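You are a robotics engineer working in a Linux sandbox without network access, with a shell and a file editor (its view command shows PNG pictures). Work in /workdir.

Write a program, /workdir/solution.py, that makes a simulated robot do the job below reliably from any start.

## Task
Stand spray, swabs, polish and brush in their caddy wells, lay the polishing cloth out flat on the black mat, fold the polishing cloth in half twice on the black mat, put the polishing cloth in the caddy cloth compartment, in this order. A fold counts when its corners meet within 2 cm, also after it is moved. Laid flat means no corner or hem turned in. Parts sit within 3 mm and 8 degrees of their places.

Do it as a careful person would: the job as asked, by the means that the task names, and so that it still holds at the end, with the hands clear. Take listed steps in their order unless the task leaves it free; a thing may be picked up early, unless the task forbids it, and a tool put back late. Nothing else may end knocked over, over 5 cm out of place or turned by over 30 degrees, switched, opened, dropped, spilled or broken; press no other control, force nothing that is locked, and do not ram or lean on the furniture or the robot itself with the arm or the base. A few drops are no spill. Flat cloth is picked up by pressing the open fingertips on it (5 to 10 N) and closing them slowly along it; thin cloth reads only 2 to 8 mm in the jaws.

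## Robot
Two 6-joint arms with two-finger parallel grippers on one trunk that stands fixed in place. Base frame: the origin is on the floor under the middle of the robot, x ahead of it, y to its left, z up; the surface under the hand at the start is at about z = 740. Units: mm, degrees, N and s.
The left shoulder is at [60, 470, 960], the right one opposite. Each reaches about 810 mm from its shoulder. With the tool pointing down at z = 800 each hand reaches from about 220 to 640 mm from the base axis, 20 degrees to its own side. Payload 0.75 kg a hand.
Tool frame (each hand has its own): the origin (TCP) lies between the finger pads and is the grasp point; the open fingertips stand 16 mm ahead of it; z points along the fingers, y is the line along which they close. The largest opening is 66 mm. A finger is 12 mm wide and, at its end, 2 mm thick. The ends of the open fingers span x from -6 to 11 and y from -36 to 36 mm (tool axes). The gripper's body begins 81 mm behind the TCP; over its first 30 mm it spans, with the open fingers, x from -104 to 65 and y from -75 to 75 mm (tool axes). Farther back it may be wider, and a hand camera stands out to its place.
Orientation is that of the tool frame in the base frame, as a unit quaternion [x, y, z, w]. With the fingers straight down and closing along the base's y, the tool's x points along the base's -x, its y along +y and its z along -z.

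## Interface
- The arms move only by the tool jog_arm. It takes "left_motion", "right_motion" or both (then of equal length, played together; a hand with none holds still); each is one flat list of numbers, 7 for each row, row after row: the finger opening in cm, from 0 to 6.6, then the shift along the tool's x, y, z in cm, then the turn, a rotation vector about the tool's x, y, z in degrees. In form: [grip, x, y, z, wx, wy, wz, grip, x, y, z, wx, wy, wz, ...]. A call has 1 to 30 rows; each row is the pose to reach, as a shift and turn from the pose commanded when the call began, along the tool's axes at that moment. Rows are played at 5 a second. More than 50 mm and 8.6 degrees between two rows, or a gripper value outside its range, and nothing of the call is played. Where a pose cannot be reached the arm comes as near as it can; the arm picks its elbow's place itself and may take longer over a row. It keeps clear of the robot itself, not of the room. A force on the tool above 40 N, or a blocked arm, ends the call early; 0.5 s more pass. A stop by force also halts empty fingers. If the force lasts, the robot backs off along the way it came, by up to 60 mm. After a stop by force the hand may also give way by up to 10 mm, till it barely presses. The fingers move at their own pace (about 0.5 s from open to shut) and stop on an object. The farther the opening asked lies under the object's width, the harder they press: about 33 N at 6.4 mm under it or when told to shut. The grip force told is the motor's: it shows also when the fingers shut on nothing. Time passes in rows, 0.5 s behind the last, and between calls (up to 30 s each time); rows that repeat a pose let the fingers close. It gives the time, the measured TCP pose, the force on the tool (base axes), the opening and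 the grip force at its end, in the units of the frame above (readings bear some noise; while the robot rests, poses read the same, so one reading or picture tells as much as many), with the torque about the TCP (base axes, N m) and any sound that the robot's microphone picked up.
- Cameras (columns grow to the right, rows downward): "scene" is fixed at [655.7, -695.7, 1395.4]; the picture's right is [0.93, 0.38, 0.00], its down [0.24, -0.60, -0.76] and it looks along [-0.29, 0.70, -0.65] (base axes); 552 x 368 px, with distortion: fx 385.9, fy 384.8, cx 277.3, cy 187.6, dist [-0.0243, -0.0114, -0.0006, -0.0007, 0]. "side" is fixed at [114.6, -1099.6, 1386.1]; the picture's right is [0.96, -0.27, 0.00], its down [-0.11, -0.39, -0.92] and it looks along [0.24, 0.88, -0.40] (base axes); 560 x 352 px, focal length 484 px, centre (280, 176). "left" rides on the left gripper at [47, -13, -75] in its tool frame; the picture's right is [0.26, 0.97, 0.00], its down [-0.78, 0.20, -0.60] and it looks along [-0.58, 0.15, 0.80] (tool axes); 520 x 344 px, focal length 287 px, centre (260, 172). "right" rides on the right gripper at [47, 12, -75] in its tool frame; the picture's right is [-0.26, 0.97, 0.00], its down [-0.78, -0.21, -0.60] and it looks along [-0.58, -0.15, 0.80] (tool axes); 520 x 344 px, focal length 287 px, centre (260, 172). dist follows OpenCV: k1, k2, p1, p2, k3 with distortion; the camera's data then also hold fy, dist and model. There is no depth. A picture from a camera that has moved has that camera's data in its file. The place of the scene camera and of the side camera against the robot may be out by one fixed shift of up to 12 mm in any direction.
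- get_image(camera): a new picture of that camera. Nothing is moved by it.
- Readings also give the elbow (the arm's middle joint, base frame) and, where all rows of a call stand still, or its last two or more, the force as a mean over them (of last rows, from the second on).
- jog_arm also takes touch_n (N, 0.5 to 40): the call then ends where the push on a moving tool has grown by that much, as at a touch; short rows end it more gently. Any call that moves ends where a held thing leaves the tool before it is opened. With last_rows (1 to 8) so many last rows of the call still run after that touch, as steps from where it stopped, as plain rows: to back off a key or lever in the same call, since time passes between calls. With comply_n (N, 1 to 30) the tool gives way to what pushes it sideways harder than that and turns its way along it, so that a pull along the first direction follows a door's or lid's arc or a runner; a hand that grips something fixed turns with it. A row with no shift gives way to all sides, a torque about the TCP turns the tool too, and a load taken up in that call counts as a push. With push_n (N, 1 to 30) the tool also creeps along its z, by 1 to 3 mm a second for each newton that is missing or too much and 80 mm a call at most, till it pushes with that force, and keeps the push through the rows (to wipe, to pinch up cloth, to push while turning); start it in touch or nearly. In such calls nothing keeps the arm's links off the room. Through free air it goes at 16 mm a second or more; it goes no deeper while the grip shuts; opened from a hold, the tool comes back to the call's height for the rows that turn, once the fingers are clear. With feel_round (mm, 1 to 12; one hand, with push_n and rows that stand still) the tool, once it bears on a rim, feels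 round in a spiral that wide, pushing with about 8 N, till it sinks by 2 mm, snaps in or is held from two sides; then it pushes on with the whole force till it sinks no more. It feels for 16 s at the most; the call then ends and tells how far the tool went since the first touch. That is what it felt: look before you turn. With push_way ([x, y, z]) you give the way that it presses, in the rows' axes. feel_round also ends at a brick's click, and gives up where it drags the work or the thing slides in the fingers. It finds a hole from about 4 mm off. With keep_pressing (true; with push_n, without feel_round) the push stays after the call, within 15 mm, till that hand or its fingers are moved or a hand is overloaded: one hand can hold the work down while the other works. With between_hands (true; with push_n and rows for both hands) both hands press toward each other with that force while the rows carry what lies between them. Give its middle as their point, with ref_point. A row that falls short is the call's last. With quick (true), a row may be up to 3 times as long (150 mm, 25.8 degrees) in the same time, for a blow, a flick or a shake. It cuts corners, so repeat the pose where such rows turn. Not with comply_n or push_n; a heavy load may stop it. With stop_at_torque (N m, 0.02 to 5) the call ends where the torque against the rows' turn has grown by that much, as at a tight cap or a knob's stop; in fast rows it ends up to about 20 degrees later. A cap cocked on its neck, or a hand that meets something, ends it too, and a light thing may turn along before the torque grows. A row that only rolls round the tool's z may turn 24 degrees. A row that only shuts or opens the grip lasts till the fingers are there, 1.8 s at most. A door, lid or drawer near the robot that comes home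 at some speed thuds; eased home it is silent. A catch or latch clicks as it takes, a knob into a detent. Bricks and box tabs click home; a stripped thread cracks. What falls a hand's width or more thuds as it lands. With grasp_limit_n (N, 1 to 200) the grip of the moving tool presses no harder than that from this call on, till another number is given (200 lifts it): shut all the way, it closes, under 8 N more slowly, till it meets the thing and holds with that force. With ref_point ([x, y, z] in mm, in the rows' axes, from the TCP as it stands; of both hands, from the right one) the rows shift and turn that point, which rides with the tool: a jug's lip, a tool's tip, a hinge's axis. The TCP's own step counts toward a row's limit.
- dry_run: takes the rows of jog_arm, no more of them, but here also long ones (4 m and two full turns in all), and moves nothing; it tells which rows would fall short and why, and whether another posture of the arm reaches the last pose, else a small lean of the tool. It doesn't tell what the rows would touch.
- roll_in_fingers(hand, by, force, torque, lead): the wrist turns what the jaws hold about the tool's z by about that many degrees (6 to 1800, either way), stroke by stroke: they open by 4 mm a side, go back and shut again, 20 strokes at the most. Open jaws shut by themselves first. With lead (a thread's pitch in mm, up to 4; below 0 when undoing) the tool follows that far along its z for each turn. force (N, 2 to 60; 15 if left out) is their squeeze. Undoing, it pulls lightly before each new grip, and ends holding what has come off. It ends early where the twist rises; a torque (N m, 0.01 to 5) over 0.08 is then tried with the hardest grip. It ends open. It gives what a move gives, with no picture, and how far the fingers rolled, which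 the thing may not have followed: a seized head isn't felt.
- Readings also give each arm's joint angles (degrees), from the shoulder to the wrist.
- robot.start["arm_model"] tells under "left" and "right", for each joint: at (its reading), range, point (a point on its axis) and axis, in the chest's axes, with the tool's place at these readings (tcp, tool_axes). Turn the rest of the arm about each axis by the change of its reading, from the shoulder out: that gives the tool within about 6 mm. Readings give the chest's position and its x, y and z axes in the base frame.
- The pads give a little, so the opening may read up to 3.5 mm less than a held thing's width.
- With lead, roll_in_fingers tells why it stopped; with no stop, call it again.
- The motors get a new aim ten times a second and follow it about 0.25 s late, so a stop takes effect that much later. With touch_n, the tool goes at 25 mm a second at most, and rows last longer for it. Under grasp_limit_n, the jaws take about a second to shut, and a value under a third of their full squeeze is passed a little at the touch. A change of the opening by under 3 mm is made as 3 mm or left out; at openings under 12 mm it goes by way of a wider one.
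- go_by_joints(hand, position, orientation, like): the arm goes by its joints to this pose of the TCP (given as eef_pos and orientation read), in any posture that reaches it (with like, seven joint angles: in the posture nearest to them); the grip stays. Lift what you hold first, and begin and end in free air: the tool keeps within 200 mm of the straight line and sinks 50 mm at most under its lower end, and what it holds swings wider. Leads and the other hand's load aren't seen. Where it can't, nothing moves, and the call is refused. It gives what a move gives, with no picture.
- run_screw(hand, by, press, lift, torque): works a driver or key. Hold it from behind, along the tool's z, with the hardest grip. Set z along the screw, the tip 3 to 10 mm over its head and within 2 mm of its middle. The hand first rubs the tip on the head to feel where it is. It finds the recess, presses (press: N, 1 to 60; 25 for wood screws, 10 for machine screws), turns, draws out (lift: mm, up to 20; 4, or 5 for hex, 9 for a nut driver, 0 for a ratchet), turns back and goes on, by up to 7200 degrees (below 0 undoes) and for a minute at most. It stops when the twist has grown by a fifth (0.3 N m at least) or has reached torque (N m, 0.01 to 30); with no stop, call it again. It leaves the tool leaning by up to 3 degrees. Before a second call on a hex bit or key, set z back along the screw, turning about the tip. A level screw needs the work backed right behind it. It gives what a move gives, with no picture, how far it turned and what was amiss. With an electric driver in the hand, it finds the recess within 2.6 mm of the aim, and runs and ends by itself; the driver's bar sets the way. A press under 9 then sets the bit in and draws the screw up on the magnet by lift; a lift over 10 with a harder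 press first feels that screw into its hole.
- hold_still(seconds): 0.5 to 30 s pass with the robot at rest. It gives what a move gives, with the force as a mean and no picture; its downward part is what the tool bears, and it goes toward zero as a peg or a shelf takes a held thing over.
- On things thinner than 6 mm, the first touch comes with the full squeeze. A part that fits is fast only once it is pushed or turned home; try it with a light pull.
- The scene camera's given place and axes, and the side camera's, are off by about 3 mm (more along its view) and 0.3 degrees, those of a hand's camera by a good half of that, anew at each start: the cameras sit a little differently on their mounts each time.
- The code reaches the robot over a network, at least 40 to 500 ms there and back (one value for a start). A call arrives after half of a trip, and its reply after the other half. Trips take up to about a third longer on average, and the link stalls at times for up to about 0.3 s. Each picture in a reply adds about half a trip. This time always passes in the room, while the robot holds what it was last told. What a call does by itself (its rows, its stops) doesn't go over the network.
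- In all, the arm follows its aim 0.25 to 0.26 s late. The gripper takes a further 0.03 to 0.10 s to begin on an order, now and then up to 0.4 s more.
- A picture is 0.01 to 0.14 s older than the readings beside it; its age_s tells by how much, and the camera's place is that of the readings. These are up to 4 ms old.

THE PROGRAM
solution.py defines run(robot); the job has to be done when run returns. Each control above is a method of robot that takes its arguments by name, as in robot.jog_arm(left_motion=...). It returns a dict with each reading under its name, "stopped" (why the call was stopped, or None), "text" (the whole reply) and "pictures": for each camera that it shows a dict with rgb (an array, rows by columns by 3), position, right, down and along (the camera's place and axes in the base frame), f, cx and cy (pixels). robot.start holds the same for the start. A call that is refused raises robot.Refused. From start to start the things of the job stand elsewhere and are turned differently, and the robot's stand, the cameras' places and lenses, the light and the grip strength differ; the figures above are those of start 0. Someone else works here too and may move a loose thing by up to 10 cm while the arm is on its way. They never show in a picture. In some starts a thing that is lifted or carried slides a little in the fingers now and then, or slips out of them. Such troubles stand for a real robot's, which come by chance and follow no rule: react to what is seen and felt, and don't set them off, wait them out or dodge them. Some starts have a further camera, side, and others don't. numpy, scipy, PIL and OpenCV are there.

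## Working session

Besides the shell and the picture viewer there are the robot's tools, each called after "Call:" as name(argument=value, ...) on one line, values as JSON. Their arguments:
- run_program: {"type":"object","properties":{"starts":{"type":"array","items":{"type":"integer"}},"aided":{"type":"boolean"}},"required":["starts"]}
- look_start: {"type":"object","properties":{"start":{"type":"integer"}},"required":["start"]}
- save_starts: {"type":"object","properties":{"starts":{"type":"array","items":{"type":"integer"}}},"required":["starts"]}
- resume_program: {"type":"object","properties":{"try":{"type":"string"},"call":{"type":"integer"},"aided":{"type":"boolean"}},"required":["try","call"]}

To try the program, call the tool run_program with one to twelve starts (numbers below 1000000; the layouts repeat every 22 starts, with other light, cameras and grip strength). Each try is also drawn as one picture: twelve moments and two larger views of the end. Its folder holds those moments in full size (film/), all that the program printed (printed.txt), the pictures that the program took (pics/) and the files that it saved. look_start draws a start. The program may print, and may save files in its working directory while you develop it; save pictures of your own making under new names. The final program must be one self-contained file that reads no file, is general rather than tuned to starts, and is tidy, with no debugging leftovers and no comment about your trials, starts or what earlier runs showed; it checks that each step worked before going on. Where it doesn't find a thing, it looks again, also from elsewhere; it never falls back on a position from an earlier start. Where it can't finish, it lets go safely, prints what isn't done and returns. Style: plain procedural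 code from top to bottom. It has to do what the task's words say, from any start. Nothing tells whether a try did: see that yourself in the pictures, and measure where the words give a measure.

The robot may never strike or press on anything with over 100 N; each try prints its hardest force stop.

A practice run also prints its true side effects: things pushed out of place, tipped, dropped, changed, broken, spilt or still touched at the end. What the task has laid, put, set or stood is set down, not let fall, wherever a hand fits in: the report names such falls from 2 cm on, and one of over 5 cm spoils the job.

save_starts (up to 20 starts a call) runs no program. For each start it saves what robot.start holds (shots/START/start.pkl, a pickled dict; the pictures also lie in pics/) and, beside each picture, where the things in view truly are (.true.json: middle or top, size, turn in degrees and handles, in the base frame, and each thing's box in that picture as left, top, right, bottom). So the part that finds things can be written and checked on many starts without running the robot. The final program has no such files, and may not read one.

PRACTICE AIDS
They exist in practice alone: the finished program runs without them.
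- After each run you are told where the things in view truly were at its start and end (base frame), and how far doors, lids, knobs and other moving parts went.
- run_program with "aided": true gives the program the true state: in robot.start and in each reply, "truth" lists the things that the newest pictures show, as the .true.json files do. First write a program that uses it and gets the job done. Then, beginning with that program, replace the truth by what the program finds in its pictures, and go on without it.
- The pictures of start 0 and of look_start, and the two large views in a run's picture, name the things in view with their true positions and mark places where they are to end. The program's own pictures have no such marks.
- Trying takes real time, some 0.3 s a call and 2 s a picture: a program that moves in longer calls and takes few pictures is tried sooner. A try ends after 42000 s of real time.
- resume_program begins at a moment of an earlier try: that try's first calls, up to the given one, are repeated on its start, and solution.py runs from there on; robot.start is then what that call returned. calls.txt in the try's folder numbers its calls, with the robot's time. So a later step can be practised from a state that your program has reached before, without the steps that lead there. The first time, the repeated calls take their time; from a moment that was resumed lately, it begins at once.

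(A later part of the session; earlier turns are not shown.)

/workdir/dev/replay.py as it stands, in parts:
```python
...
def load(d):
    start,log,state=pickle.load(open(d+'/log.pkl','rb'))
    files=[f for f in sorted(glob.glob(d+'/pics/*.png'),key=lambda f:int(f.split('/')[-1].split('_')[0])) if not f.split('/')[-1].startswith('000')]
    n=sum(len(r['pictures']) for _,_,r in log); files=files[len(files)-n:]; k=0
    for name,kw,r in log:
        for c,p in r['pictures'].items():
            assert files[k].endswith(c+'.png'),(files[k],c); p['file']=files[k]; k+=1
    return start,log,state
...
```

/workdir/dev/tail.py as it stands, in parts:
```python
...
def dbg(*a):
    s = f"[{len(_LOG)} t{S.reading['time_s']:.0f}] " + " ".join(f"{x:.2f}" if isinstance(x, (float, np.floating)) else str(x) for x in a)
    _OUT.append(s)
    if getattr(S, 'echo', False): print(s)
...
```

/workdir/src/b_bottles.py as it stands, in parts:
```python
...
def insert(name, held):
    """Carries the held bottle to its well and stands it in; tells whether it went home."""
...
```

```bash
cd /workdir; sed -n '260,600p' src/a_core.py
```

```text
    stopped = move({hand: path + [(p, axes)]}, speed, None if opening is None else {hand: opening})
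    if not stopped:
        rebase(hand, 0.4, 0.3)
    return stopped


def park(*hands):
    """Takes the empty hands back to their own sides, high above the table, and opens them."""
    paths = {}
    for hand in hands:
        p, axes = aim(hand)
        side = np.sign(SHOULDER[hand][1])
        inward = at(unit(SHOULDER[hand][:2] - p[:2]), 0) * 25 * (norm(SHOULDER[hand][:2] - p[:2]) > 500)
        paths[hand] = [(at(p + inward, max(p[2], TABLE + 160)), axes),
                       (np.array([330.0, side * 340, TABLE + 290]), tool_axes(-side * 0.45))]
    move(paths, openings={hand: OPEN for hand in hands})


# ---------------------------------------------------------------- cameras

def finger_free(hand, opening, shape):
    """The pixels of a hand camera that its fingers do not cover."""
    a = np.array([263 - 1.45 * opening, 107 - 0.36 * opening])
    b = np.array([263 + 1.40 * opening, 107 + 0.35 * opening])
    shut = OPEN - opening
    fingers = [[a + [8, -8], [0, np.interp(opening, [40, 66], [104, 84])], [0, 344],
                [56 + 2.9 * shut, 344], a + [9, 30]],
               [b + [0, -9], [520, 208 - 0.27 * shut], [520, 344], [371 - 1.9 * shut, 344], b + [-19, 20]]]
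    free = np.ones(shape, np.float32)
    for outline in fingers:
        cv2.fillPoly(free, [np.round(outline).astype(np.int32)], 0)
    return free if hand == "left" else np.ascontiguousarray(free[:, ::-1])


def make_view(name, picture):
    rgb = (picture["rgb"] * S.balance[name]).astype(np.float32)
    mean = rgb.mean(2) + 10
    view = SimpleNamespace(
        name=name, raw=picture["rgb"], rgb=rgb, light=mean, colourful=(rgb.max(2) - rgb.min(2)) / mean,
        warm=(rgb[..., 0] - rgb[..., 2]) / mean, free=np.ones(mean.shape, np.float32),
        f=np.array([picture["f"], picture.get("fy", picture["f"])]),
        centre=np.array([picture["cx"], picture["cy"]]) - 0.5, dist=picture.get("dist", np.zeros(5)),
        given=(np.array(picture["position"], float), Rotation.from_matrix(
            np.array([picture["right"], picture["down"], picture["along"]]).T).as_matrix()))
    if name in HANDS:
        view.q = joints(name)
        view.free = finger_free(name, grip_width(name), mean.shape)
    view.p, view.axes = camera_pose(view, S.x)
    return view


def camera_pose(view, x, play_in_joints=0.0):
    own = x[SLOT[view.name]]
    p, axes = view.given
    p, axes = p + axes @ own[-3:], axes @ rot(own[-6:-3])
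    return offset_pose(view.name, view.q, own[:6] + play_in_joints, p, axes) if view.name in HANDS else (p, axes)


def project(view, points, camera=None):
    p, axes = camera or (view.p, view.axes)
    local = (points - p) @ axes
    depth = np.maximum(local[..., 2], 1.0)
    x, y = local[..., 0] / depth, local[..., 1] / depth
    k1, k2, p1, p2, k3 = view.dist
    r = np.minimum(x * x + y * y, 1.5)
    radial = 1 + r * (k1 + r * (k2 + r * k3))
    return np.stack([x * radial + 2 * p1 * x * y + p2 * (r + 2 * x * x),
                     y * radial + p1 * (r + 2 * y * y) + 2 * p2 * x * y], -1) * view.f + view.centre


def sample(image, pixels, order=1):
    return map_coordinates(image, [pixels[..., 1], pixels[..., 0]], order=order, mode="constant")


def table_grid(centre, half, step):
    xs, ys = (np.arange(c - h, c + h + step / 2, step) for c, h in zip(centre, half))
    return np.stack(np.meshgrid(xs, ys, indexing="ij"), -1)


def view_pose(hand, target, distance, yaw=None, row=0.0):
    """The steepest reachable pose whose camera sees the target from this distance.

    row turns the line of sight from the picture's middle towards its top (radians).
    """
    place, along = HAND_CAMERA[hand]
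    sight = place + distance * unit(along + row * np.array([0.78, 1.3 * -along[1], 0.6]))
    yaw = heading(target - SHOULDER[hand]) if yaw is None else yaw
    for lean in np.radians(np.arange(-24, 40, 4)):
        axes = leaning(hand, target, yaw, lean)
        if reachable(hand, target - axes @ sight, axes):
            return target - axes @ sight, axes
    return None


# ---------------------------------------------------------------- mat, caddy and self-calibration

def outline(half, step):
    """Points on a rectangle's sides, with their outward normals."""
    points, normals = [], []
    for normal in np.array([[1.0, 0], [-1, 0], [0, 1], [0, -1]]):
        length = half @ np.abs(normal[::-1])
        for s in np.linspace(6 - length, length - 6, int(2 * length / step)):
            points.append(normal * half + s * normal[::-1])
            normals.append(normal)
    return np.array(points), np.array(normals)


def landmarks(view):
    """Edge points of mat, caddy and wells: rows of x, y, normal, z and kind (0 mat, 1 caddy, 2 well)."""
    points, normals = outline(MAT_HALF + 0.3, 10)
    rows = [np.c_[points, normals, np.full(len(points), TABLE), np.zeros(len(points))]]
    points, normals = outline(CADDY_HALF - 0.4, 7)
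    wall_seen = ((to_frame(frame("caddy"), view.p) - points) * normals).sum(1) > 0
    rows.append(np.c_[points, normals, np.where(wall_seen, TABLE, CADDY_TOP), np.ones(len(points))])
    normals = direction(np.arange(24) * np.pi / 12).T
    for name, (x, y, radius) in WELLS.items():
        if name not in S.filled:
            rows.append(np.c_[[x, y] + radius * normals, normals, np.full(24, CADDY_TOP), np.full(24, 2)])
    return np.vstack(rows if S.caddy_known else rows[:1])


def landmark_points(marks, x, shift=0.0):
    xy = marks[:, :2] + shift
    return at(np.where(marks[:, 5:] == 0, from_frame(x[SLOT["mat"]], xy), from_frame(x[SLOT["caddy"]], xy)),
              marks[:, 4])


def landmark_pixels(view, marks, x, camera):
    """The landmarks' pixels and their outward normals in the picture."""
    pixels = project(view, landmark_points(marks, x), camera)
    along = project(view, landmark_points(marks, x, marks[:, [3, 2]] * [-1, 1]), camera) - pixels
    return pixels, unit(along[:, ::-1] * [-1, 1])


def strongest_step(profiles, allowed, offsets, least):
    """Sub-pixel place of the best rising step in each profile (sampled at half pixels)."""
    rise = np.where(allowed, profiles[:, 8:-4] - profiles[:, 4:-8], 0)
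    offsets = offsets[6:-6]
    peak = (rise >= np.roll(rise, 1, 1)) & (rise >= np.roll(rise, -1, 1))
    score = peak * np.minimum(rise, 3 * least + 0.2 * rise) * (1 - 0.5 * (offsets / offsets[-1]) ** 2)
    best = score[:, 1:-1].argmax(1) + 1
    rows = np.arange(len(rise))
    a, b, c = rise[rows, best - 1], rise[rows, best], rise[rows, best + 1]
    found = (score[rows, best] > least) & (a > 0) & (c > 0)
    return found, offsets[best] + 0.5 * np.clip((a - c) / (2 * (a - 2 * b + c) - 1e-6), -0.5, 0.5)


def measure_landmarks(view, marks, x, camera, span):
    """Searches across each edge; returns which could be seen, which were found, and where."""
    pixels, normals = landmark_pixels(view, marks, x, camera)
    offsets = np.arange(-span - 3, span + 3.1, 0.5)
    lines = pixels[:, None] + normals[:, None] * offsets[:, None]
    kind = marks[:, 5:]
    red, light = sample(view.rgb[..., 0], lines), sample(view.light, lines)
    profiles = np.where(kind == 0, red, np.where(kind == 1, red - sample(view.rgb[..., 2], lines), 2 * light))
    free, grey = sample(view.free, lines) > 0.99, sample(view.colourful, lines) < 0.35
    outside = np.where(kind == 2, grey[:, 12:] & (light[:, 12:] < 190), sample(view.warm, lines)[:, 10:-2] > 0.15)
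    found, shift = strongest_step(profiles, free[:, :-12] & free[:, 12:] & grey[:, :-12] & outside, offsets, 15)
    return free.all(1), found, pixels + normals * shift[:, None], normals


def jacobian(function, x, steps):
    base = function(x)
    return base, np.array([(function(x + step) - base) / step.sum() for step in np.diag(steps)]).T


def robust_fit(residual, x, prior, covariance, noise, outlier, rounds=3):
    """Gauss-Newton fit with a Gaussian prior; returns the estimate and its covariance."""
    information = np.linalg.inv(covariance)
    steps = 0.01 * np.sqrt(np.diag(covariance))
    for _ in range(rounds):
        r, slope = jacobian(residual, x, steps)
        weighted = slope.T / (1 + (r / outlier) ** 2) / noise ** 2
        hessian = weighted @ slope + information
        x = x - np.linalg.solve(hessian, weighted @ r + information @ (x - prior))
    return x, np.linalg.inv(hessian)


def coarse_turn(view, marks):
    """The turn of a hand camera that best lays the landmarks on the picture's edges."""
    pixels, normals = landmark_pixels(view, marks, S.x, None)
    near = (np.abs(pixels - view.centre) < view.centre + 60).all(1) & (marks[:, 5] < 2)
    points, normals = landmark_points(marks, S.x)[near][::2], normals[near][::2]
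    pivot = forward(view.name, view.q)[0]
    steps = np.radians(np.arange(-9, 9.1, 1.0))
    turns = np.stack(np.meshgrid(steps, steps, steps), -1).reshape(-1, 3)
    pixels = project(view, (points - pivot) @ rot(turns) + pivot)
    colour = cv2.GaussianBlur(np.clip(view.warm, 0.1, 0.4) / 0.3, (0, 0), 2)
    grey = cv2.GaussianBlur((view.colourful < 0.3).astype(np.float32), (0, 0), 2)
    inner, outer = pixels - 3 * normals, pixels + 3 * normals
    fit = (sample(colour, outer, 0) - sample(colour, inner, 0)) * sample(grey, inner, 0) - 0.1
    score = (fit * sample(view.free, inner, 0) * sample(view.free, outer, 0)).sum(1) - 10 * norm(turns)
    turn = rot(turns[score.argmax()])
    return pivot + turn @ (view.p - pivot), turn @ view.axes


def calibrate(view):
    """Refines the state and the view's pose from the edges in it; notes which share of them fits."""
    marks = landmarks(view)
    size = len(S.x)
    prior = np.r_[S.x, np.zeros(6)]
    covariance = np.diag(np.r_[np.zeros(size), np.full(6, JOINT_PLAY ** 2)])
    covariance[:size, :size] = S.covariance
    camera, spans = (view.p, view.axes), (7, 4, 2.5)
    if view.name not in S.calibrated:
        camera, spans = coarse_turn(view, marks) if view.name in HANDS else camera, (12, 7, 4, 2.5)
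    x = prior
    for span in spans:
        seen, found, pixels, normals = measure_landmarks(view, marks, x, camera, span)

        def residual(v):
            predicted = project(view, landmark_points(marks[found], v), camera_pose(view, v, v[size:]))
            return ((predicted - pixels[found]) * normals[found]).sum(1)

        if span == 12:
            x, _ = robust_fit(residual, x, prior, covariance, 4.0, 100.0, 2)
        x, fitted = robust_fit(residual, x, prior, covariance, span / 3, span / 5)
        camera = camera_pose(view, x, x[size:])
    good = found.copy()
    good[found] = np.abs(residual(x)) < 1.0
    view.hits = [int((good & (marks[:, 5] == kind)).sum()) for kind in range(3)]
    view.expected = [int((seen & (marks[:, 5] == kind)).sum()) for kind in range(3)]
    view.surprise = (x - prior) @ np.linalg.solve(covariance, x - prior)
    view.fits = good.sum() >= max(15, 0.3 * seen.sum()) and view.surprise < 60
    if not view.fits and sum(view.expected) > 20: dbg("cal", view.name, view.hits, view.expected, view.surprise, view.fits)
    if view.fits:
        S.x, S.covariance = x[:size], fitted[:size, :size]
        view.p, view.axes = camera
        S.calibrated.add(view.name)
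        if not S.caddy_known:
            balance_white(view)
    return view


def balance_white(view):
    """Takes the mat's grey as the camera's neutral colour."""
    pixels = project(view, at(from_frame(frame("mat"), table_grid((0, 0), MAT_HALF - 15, 10)), TABLE))
    pixels = pixels[(sample(view.free, pixels) > 0.99) & (sample(view.colourful, pixels) < 0.35)]
    if len(pixels) > 50:
        grey = np.array([np.median(sample(view.rgb[..., k], pixels)) for k in range(3)])
        S.balance[view.name] = S.balance[view.name] * grey.mean() / grey


def snap(name):
    return make_view(name, S.robot.get_image(camera=name)["pictures"][name])


def look(name):
    return calibrate(snap(name))


def search_body(views, body):
    """Finds the mat or the caddy as a grey rectangle in coloured surroundings; returns pose and score."""
    step = 4.0
    grid = table_grid((500, 50), (480, 640), step)
    half, z = (MAT_HALF, TABLE) if body == "mat" else (CADDY_HALF, CADDY_TOP - 10)
    total = sum(sample(view.free * np.clip((view.colourful - 0.3) / 0.1, -1, 1), project(view, at(grid, z)))
                for view in views)
    colour = np.clip(total, -1, 1).astype(np.float32)
    offsets = table_grid((0, 0), [step * int(norm(half) / step + 8)] * 2, step)
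    best = (-np.inf, None)
    for yaw in np.radians(np.arange(-30, 31, 2)):
        beyond = (np.abs(to_frame(np.array([0, 0, yaw]), offsets)) - half).max(-1)
        kernel = 1.0 * ((beyond > 0) & (beyond < 16)) - 1.0 * ((beyond < 0) & (beyond > -16)) - 0.05 * (beyond < 0)
        score = cv2.filter2D(colour, -1, (kernel / np.abs(kernel).sum()).astype(np.float32),
                             borderType=cv2.BORDER_CONSTANT)
        i, j = np.unravel_index(score.argmax(), score.shape)
        if score[i, j] > best[0]:
            best = (score[i, j], np.r_[grid[i, j], yaw])
    return best[1], best[0]


def loosen(body, place, yaw):
    """Widens the uncertainty of a body that may have moved."""
    S.covariance[SLOT[body], SLOT[body]] += np.diag(np.array([place, place, yaw]) ** 2)


def snap_at(hand, target, distance, yaw=None, row=0.0):
    """Takes a hand's camera to where it sees the target, or a place nearer to its shoulder."""
    inward = at(unit(SHOULDER[hand][:2] - target[:2]), 0)
    for shift in (0, 40, -40, 80, -80, 120, 160, 200, 260):
        goal = view_pose(hand, target + shift * inward, distance, yaw, row)
        if goal:
            travel(hand, *goal, clear=TABLE + 170)
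            break
    return snap(hand)


def find_mat():
    """Finds the mat, and calibrates the cameras on its corners."""
    views = [snap("scene")]
    for attempt in range(2):
        S.x[SLOT["mat"]] = search_body(views, "mat")[0]
        if calibrate(views[0]).fits:
            break
        views = [snap("scene")] + [snap_at(hand, at((450, SHOULDER[hand][1] / 5), TABLE), 420) for hand in HANDS]
        park(*HANDS)
    for hand in HANDS:
        side = np.sign(SHOULDER[hand][1])
        for xy, distance, turn in (((-170, 150), 330, 0.0), ((130, 150), 400, 0.5), ((-170, 150), 260, -0.7)):
            target = at(from_frame(frame("mat"), np.multiply(xy, [1, side])), TABLE)
            calibrate(snap_at(hand, target, distance, heading(target - SHOULDER[hand]) + side * turn))
        park(hand)
        if hand not in S.calibrated:
            raise Unfinished("the black mat was not found")


def find_caddy():
    """Finds the caddy beside the mat from three places above it."""
    S.caddy_known = False
    for distance in (380, 440):
        views = [snap_at("left", at(from_frame(frame("mat"), xy), TABLE), distance, row=row)
                 for xy, row in (((-60, 260), 0.1), ((60, 350), 0.25), ((-40, 430), 0.1))]
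        S.x[SLOT["caddy"]], score = search_body(views, "caddy")
        S.covariance[SLOT["caddy"]] = S.covariance[:, SLOT["caddy"]] = 0
        loosen("caddy", 8, 0.04)
        S.caddy_known = True
        dbg("caddy", frame("caddy"), score, truth("disc") and truth("disc")["centre"])
        if sum(calibrate(view).hits[1] for view in views) > 50:
            return
        S.caddy_known = False
    raise Unfinished("the caddy was not found")


def begin(robot):
    S.robot, S.reading = robot, robot.start
    S.x, S.covariance = np.zeros(len(STATE_SIGMA)), np.diag(STATE_SIGMA ** 2)
    S.command = {hand: pose(hand) for hand in HANDS}
    S.opening = {hand: OPEN for hand in HANDS}
    S.balance = {name: np.ones(3) for name in (*HANDS, "scene")}
    S.calibrated, S.filled, S.bottles, S.caddy_known = set(), set(), {}, False
```

```bash
cd /workdir; python3 - <<'E'
import sys; sys.path.insert(0,'dev')
from replay import *
ims=[]
for d,n in (('033_start32',79),('033_start23',None),('033_start29',None)):
    _,log,_=load('runs/'+d)
    import re
    for m in re.finditer(r'\[(\d+) t\d+\] seated (.{50})',open('runs/'+d+'/dbg.txt').read()):
        f=[r['pictures']['left']['file'] for _,_,r in log[:int(m[1])] if 'left' in r['pictures']][-1]; ims.append(cv2.imread(f)); print(d,m[2])
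        if n: break
ims=ims[:4]; cv2.imwrite('view/a.png',np.vstack([np.hstack(ims[:2]),np.hstack(ims[2:])]))
E
grep -h '\] seated' runs/0[123]*/dbg.txt | sed -E 's/\{.*//; s/.*seated //; s/\[.*\]//' | awk '{n[$1]++; q[$1]=q[$1]" "$2"/"$3} END{for(k in n) print k,n[k],substr(q[k],1,700)}'
```

```text
033_start32 spray [-0.2  0.1 -0.5] 0.76 0.00 {'name': 'spray b
033_start23 swabs [0.7 0.1 1.8] 0.55 0.75 {'name': 'swab tube'
033_start29 spray [ 0.9  0.7 -0.2] 0.79 0.67 {'name': 'spray b
033_start29 swabs [-0.  -0.   0.3] 0.53 0.62 {'name': 'swab tu
swabs 90  0.45/0.62 0.52/0.60 0.55/0.82 0.61/0.78 0.56/0.52 0.61/0.77 0.56/0.76 0.50/0.69 0.59/0.59 0.65/0.80 0.61/0.81 0.53/0.76 0.53/0.61 0.58/0.65 0.62/0.78 0.55/0.75 0.50/0.58 0.55/0.56 0.56/0.76 0.52/0.73 0.55/0.76 0.52/0.76 0.61/0.77 0.53/0.60 0.58/0.71 0.67/0.78 0.53/0.70 0.50/0.63 0.52/0.51 0.61/0.77 0.53/0.69 0.50/0.73 0.55/0.79 0.62/0.79 0.58/0.72 0.58/0.61 0.64/0.67 0.65/0.79 0.53/0.72 0.52/0.52 0.52/0.56 0.59/0.74 0.53/0.71 0.59/0.77 0.53/0.79 0.61/0.78 0.61/0.71 0.61/0.59 0.65/0.68 0.64/0.75 0.53/0.73 0.50/0.60 0.53/0.54 0.61/0.75 0.50/0.70 0.55/0.78 0.52/0.76 0.55/0.73 0.67/0.82 0.61/0.65 0.62/0.68 0.53/0.52 0.64/0.79 0.52/0.53 0.65/0.80 0.52/0.73 0.59/0.74 0.52/0.63 0.52/0.75 0.50/0.70
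spray 102  0.77/0.55 0.76/0.40 0.76/0.50 0.73/0.48 0.79/0.53 0.74/0.63 0.79/0.56 0.77/0.64 0.77/0.62 0.67/0.29 0.73/0.34 0.74/0.30 0.71/0.41 0.79/0.65 0.79/0.51 0.76/0.53 0.77/0.56 0.79/0.43 0.76/0.52 0.70/0.20 0.80/0.40 0.76/0.63 0.79/0.60 0.77/0.46 0.76/0.55 0.79/0.59 0.77/0.38 0.74/0.58 0.80/0.43 0.77/0.47 0.73/0.30 0.76/0.48 0.77/0.51 0.79/0.59 0.79/0.45 0.76/0.61 0.79/0.59 0.71/0.55 0.77/0.40 0.77/0.54 0.79/0.46 0.76/0.48 0.73/0.37 0.80/0.41 0.77/0.63 0.79/0.57 0.76/0.47 0.79/0.42 0.79/0.61 0.71/0.57 0.76/0.43 0.74/0.60 0.80/0.43 0.77/0.60 0.67/0.15 0.77/0.41 0.79/0.61 0.77/0.60 0.77/0.47 0.73/0.42 0.80/0.60 0.79/0.51 0.76/0.55 0.79/0.57 0.80/0.56 0.77/0.64 0.76/0.41 0.77/0.63 0.74/0.57 0.76/0.59
polish 67  0.77/0.51 0.77/0.48 0.74/0.58 0.79/0.68 0.79/0.57 0.79/0.73 0.80/0.72 0.73/0.49 0.73/0.93 0.76/0.61 0.68/0.91 0.71/0.65 0.80/0.51 0.76/0.50 0.80/0.69 0.77/0.78 0.76/0.47 0.76/0.57 0.76/0.86 0.76/0.90 0.76/0.60 0.67/0.91 0.70/0.90 0.79/0.52 0.71/0.53 0.79/0.72 0.73/0.85 0.73/0.48 0.76/0.56 0.76/0.86 0.79/0.90 0.76/0.63 0.70/0.90 0.67/0.91 0.79/0.60 0.80/0.55 0.73/0.48 0.80/0.70 0.76/0.78 0.74/0.49 0.79/0.51 0.76/0.85 0.77/0.91 0.74/0.57 0.68/0.89 0.79/0.90 0.77/0.62 0.80/0.46 0.77/0.45 0.77/0.70 0.77/0.80 0.76/0.49 0.76/0.55 0.79/0.86 0.79/0.88 0.79/0.63 0.67/0.89 0.14/0.48 0.76/0.60 0.80/0.79 0.77/0.82 0.68/0.90 0.77/0.48 0.73/0.83 0.70/0.91 0.79/0.79 0.73/0.91
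brush 57  0.79/0.94 0.79/0.95 0.79/0.95 0.80/0.95 0.77/0.97 0.77/0.98 0.79/0.99 0.79/0.94 0.80/0.98 0.80/0.98 0.79/0.95 0.77/0.92 0.79/0.93 0.79/0.97 0.77/0.97 0.79/0.93 0.76/0.96 0.77/0.93 0.79/0.96 0.80/0.97 0.77/0.95 0.79/0.94 0.77/0.95 0.77/0.95 0.80/0.98 0.79/0.96 0.80/0.92 0.80/0.96 0.79/0.93 0.79/0.98 0.80/1.00 0.77/0.94 0.77/0.94 0.76/0.97 0.74/0.91 0.79/0.93 0.80/0.98 0.79/1.00 0.79/0.91 0.77/0.95 0.77/0.93 0.80/1.00 0.79/1.00 0.71/0.92 0.79/0.92 0.79/0.97 0.77/0.92 0.79/0.96 0.80/0.97 0.79/0.94 0.79/0.93 0.77/0.96 0.79/0.92 0.83/0.99 0.80/0.97 0.80/0.94 0.79/0.94
```

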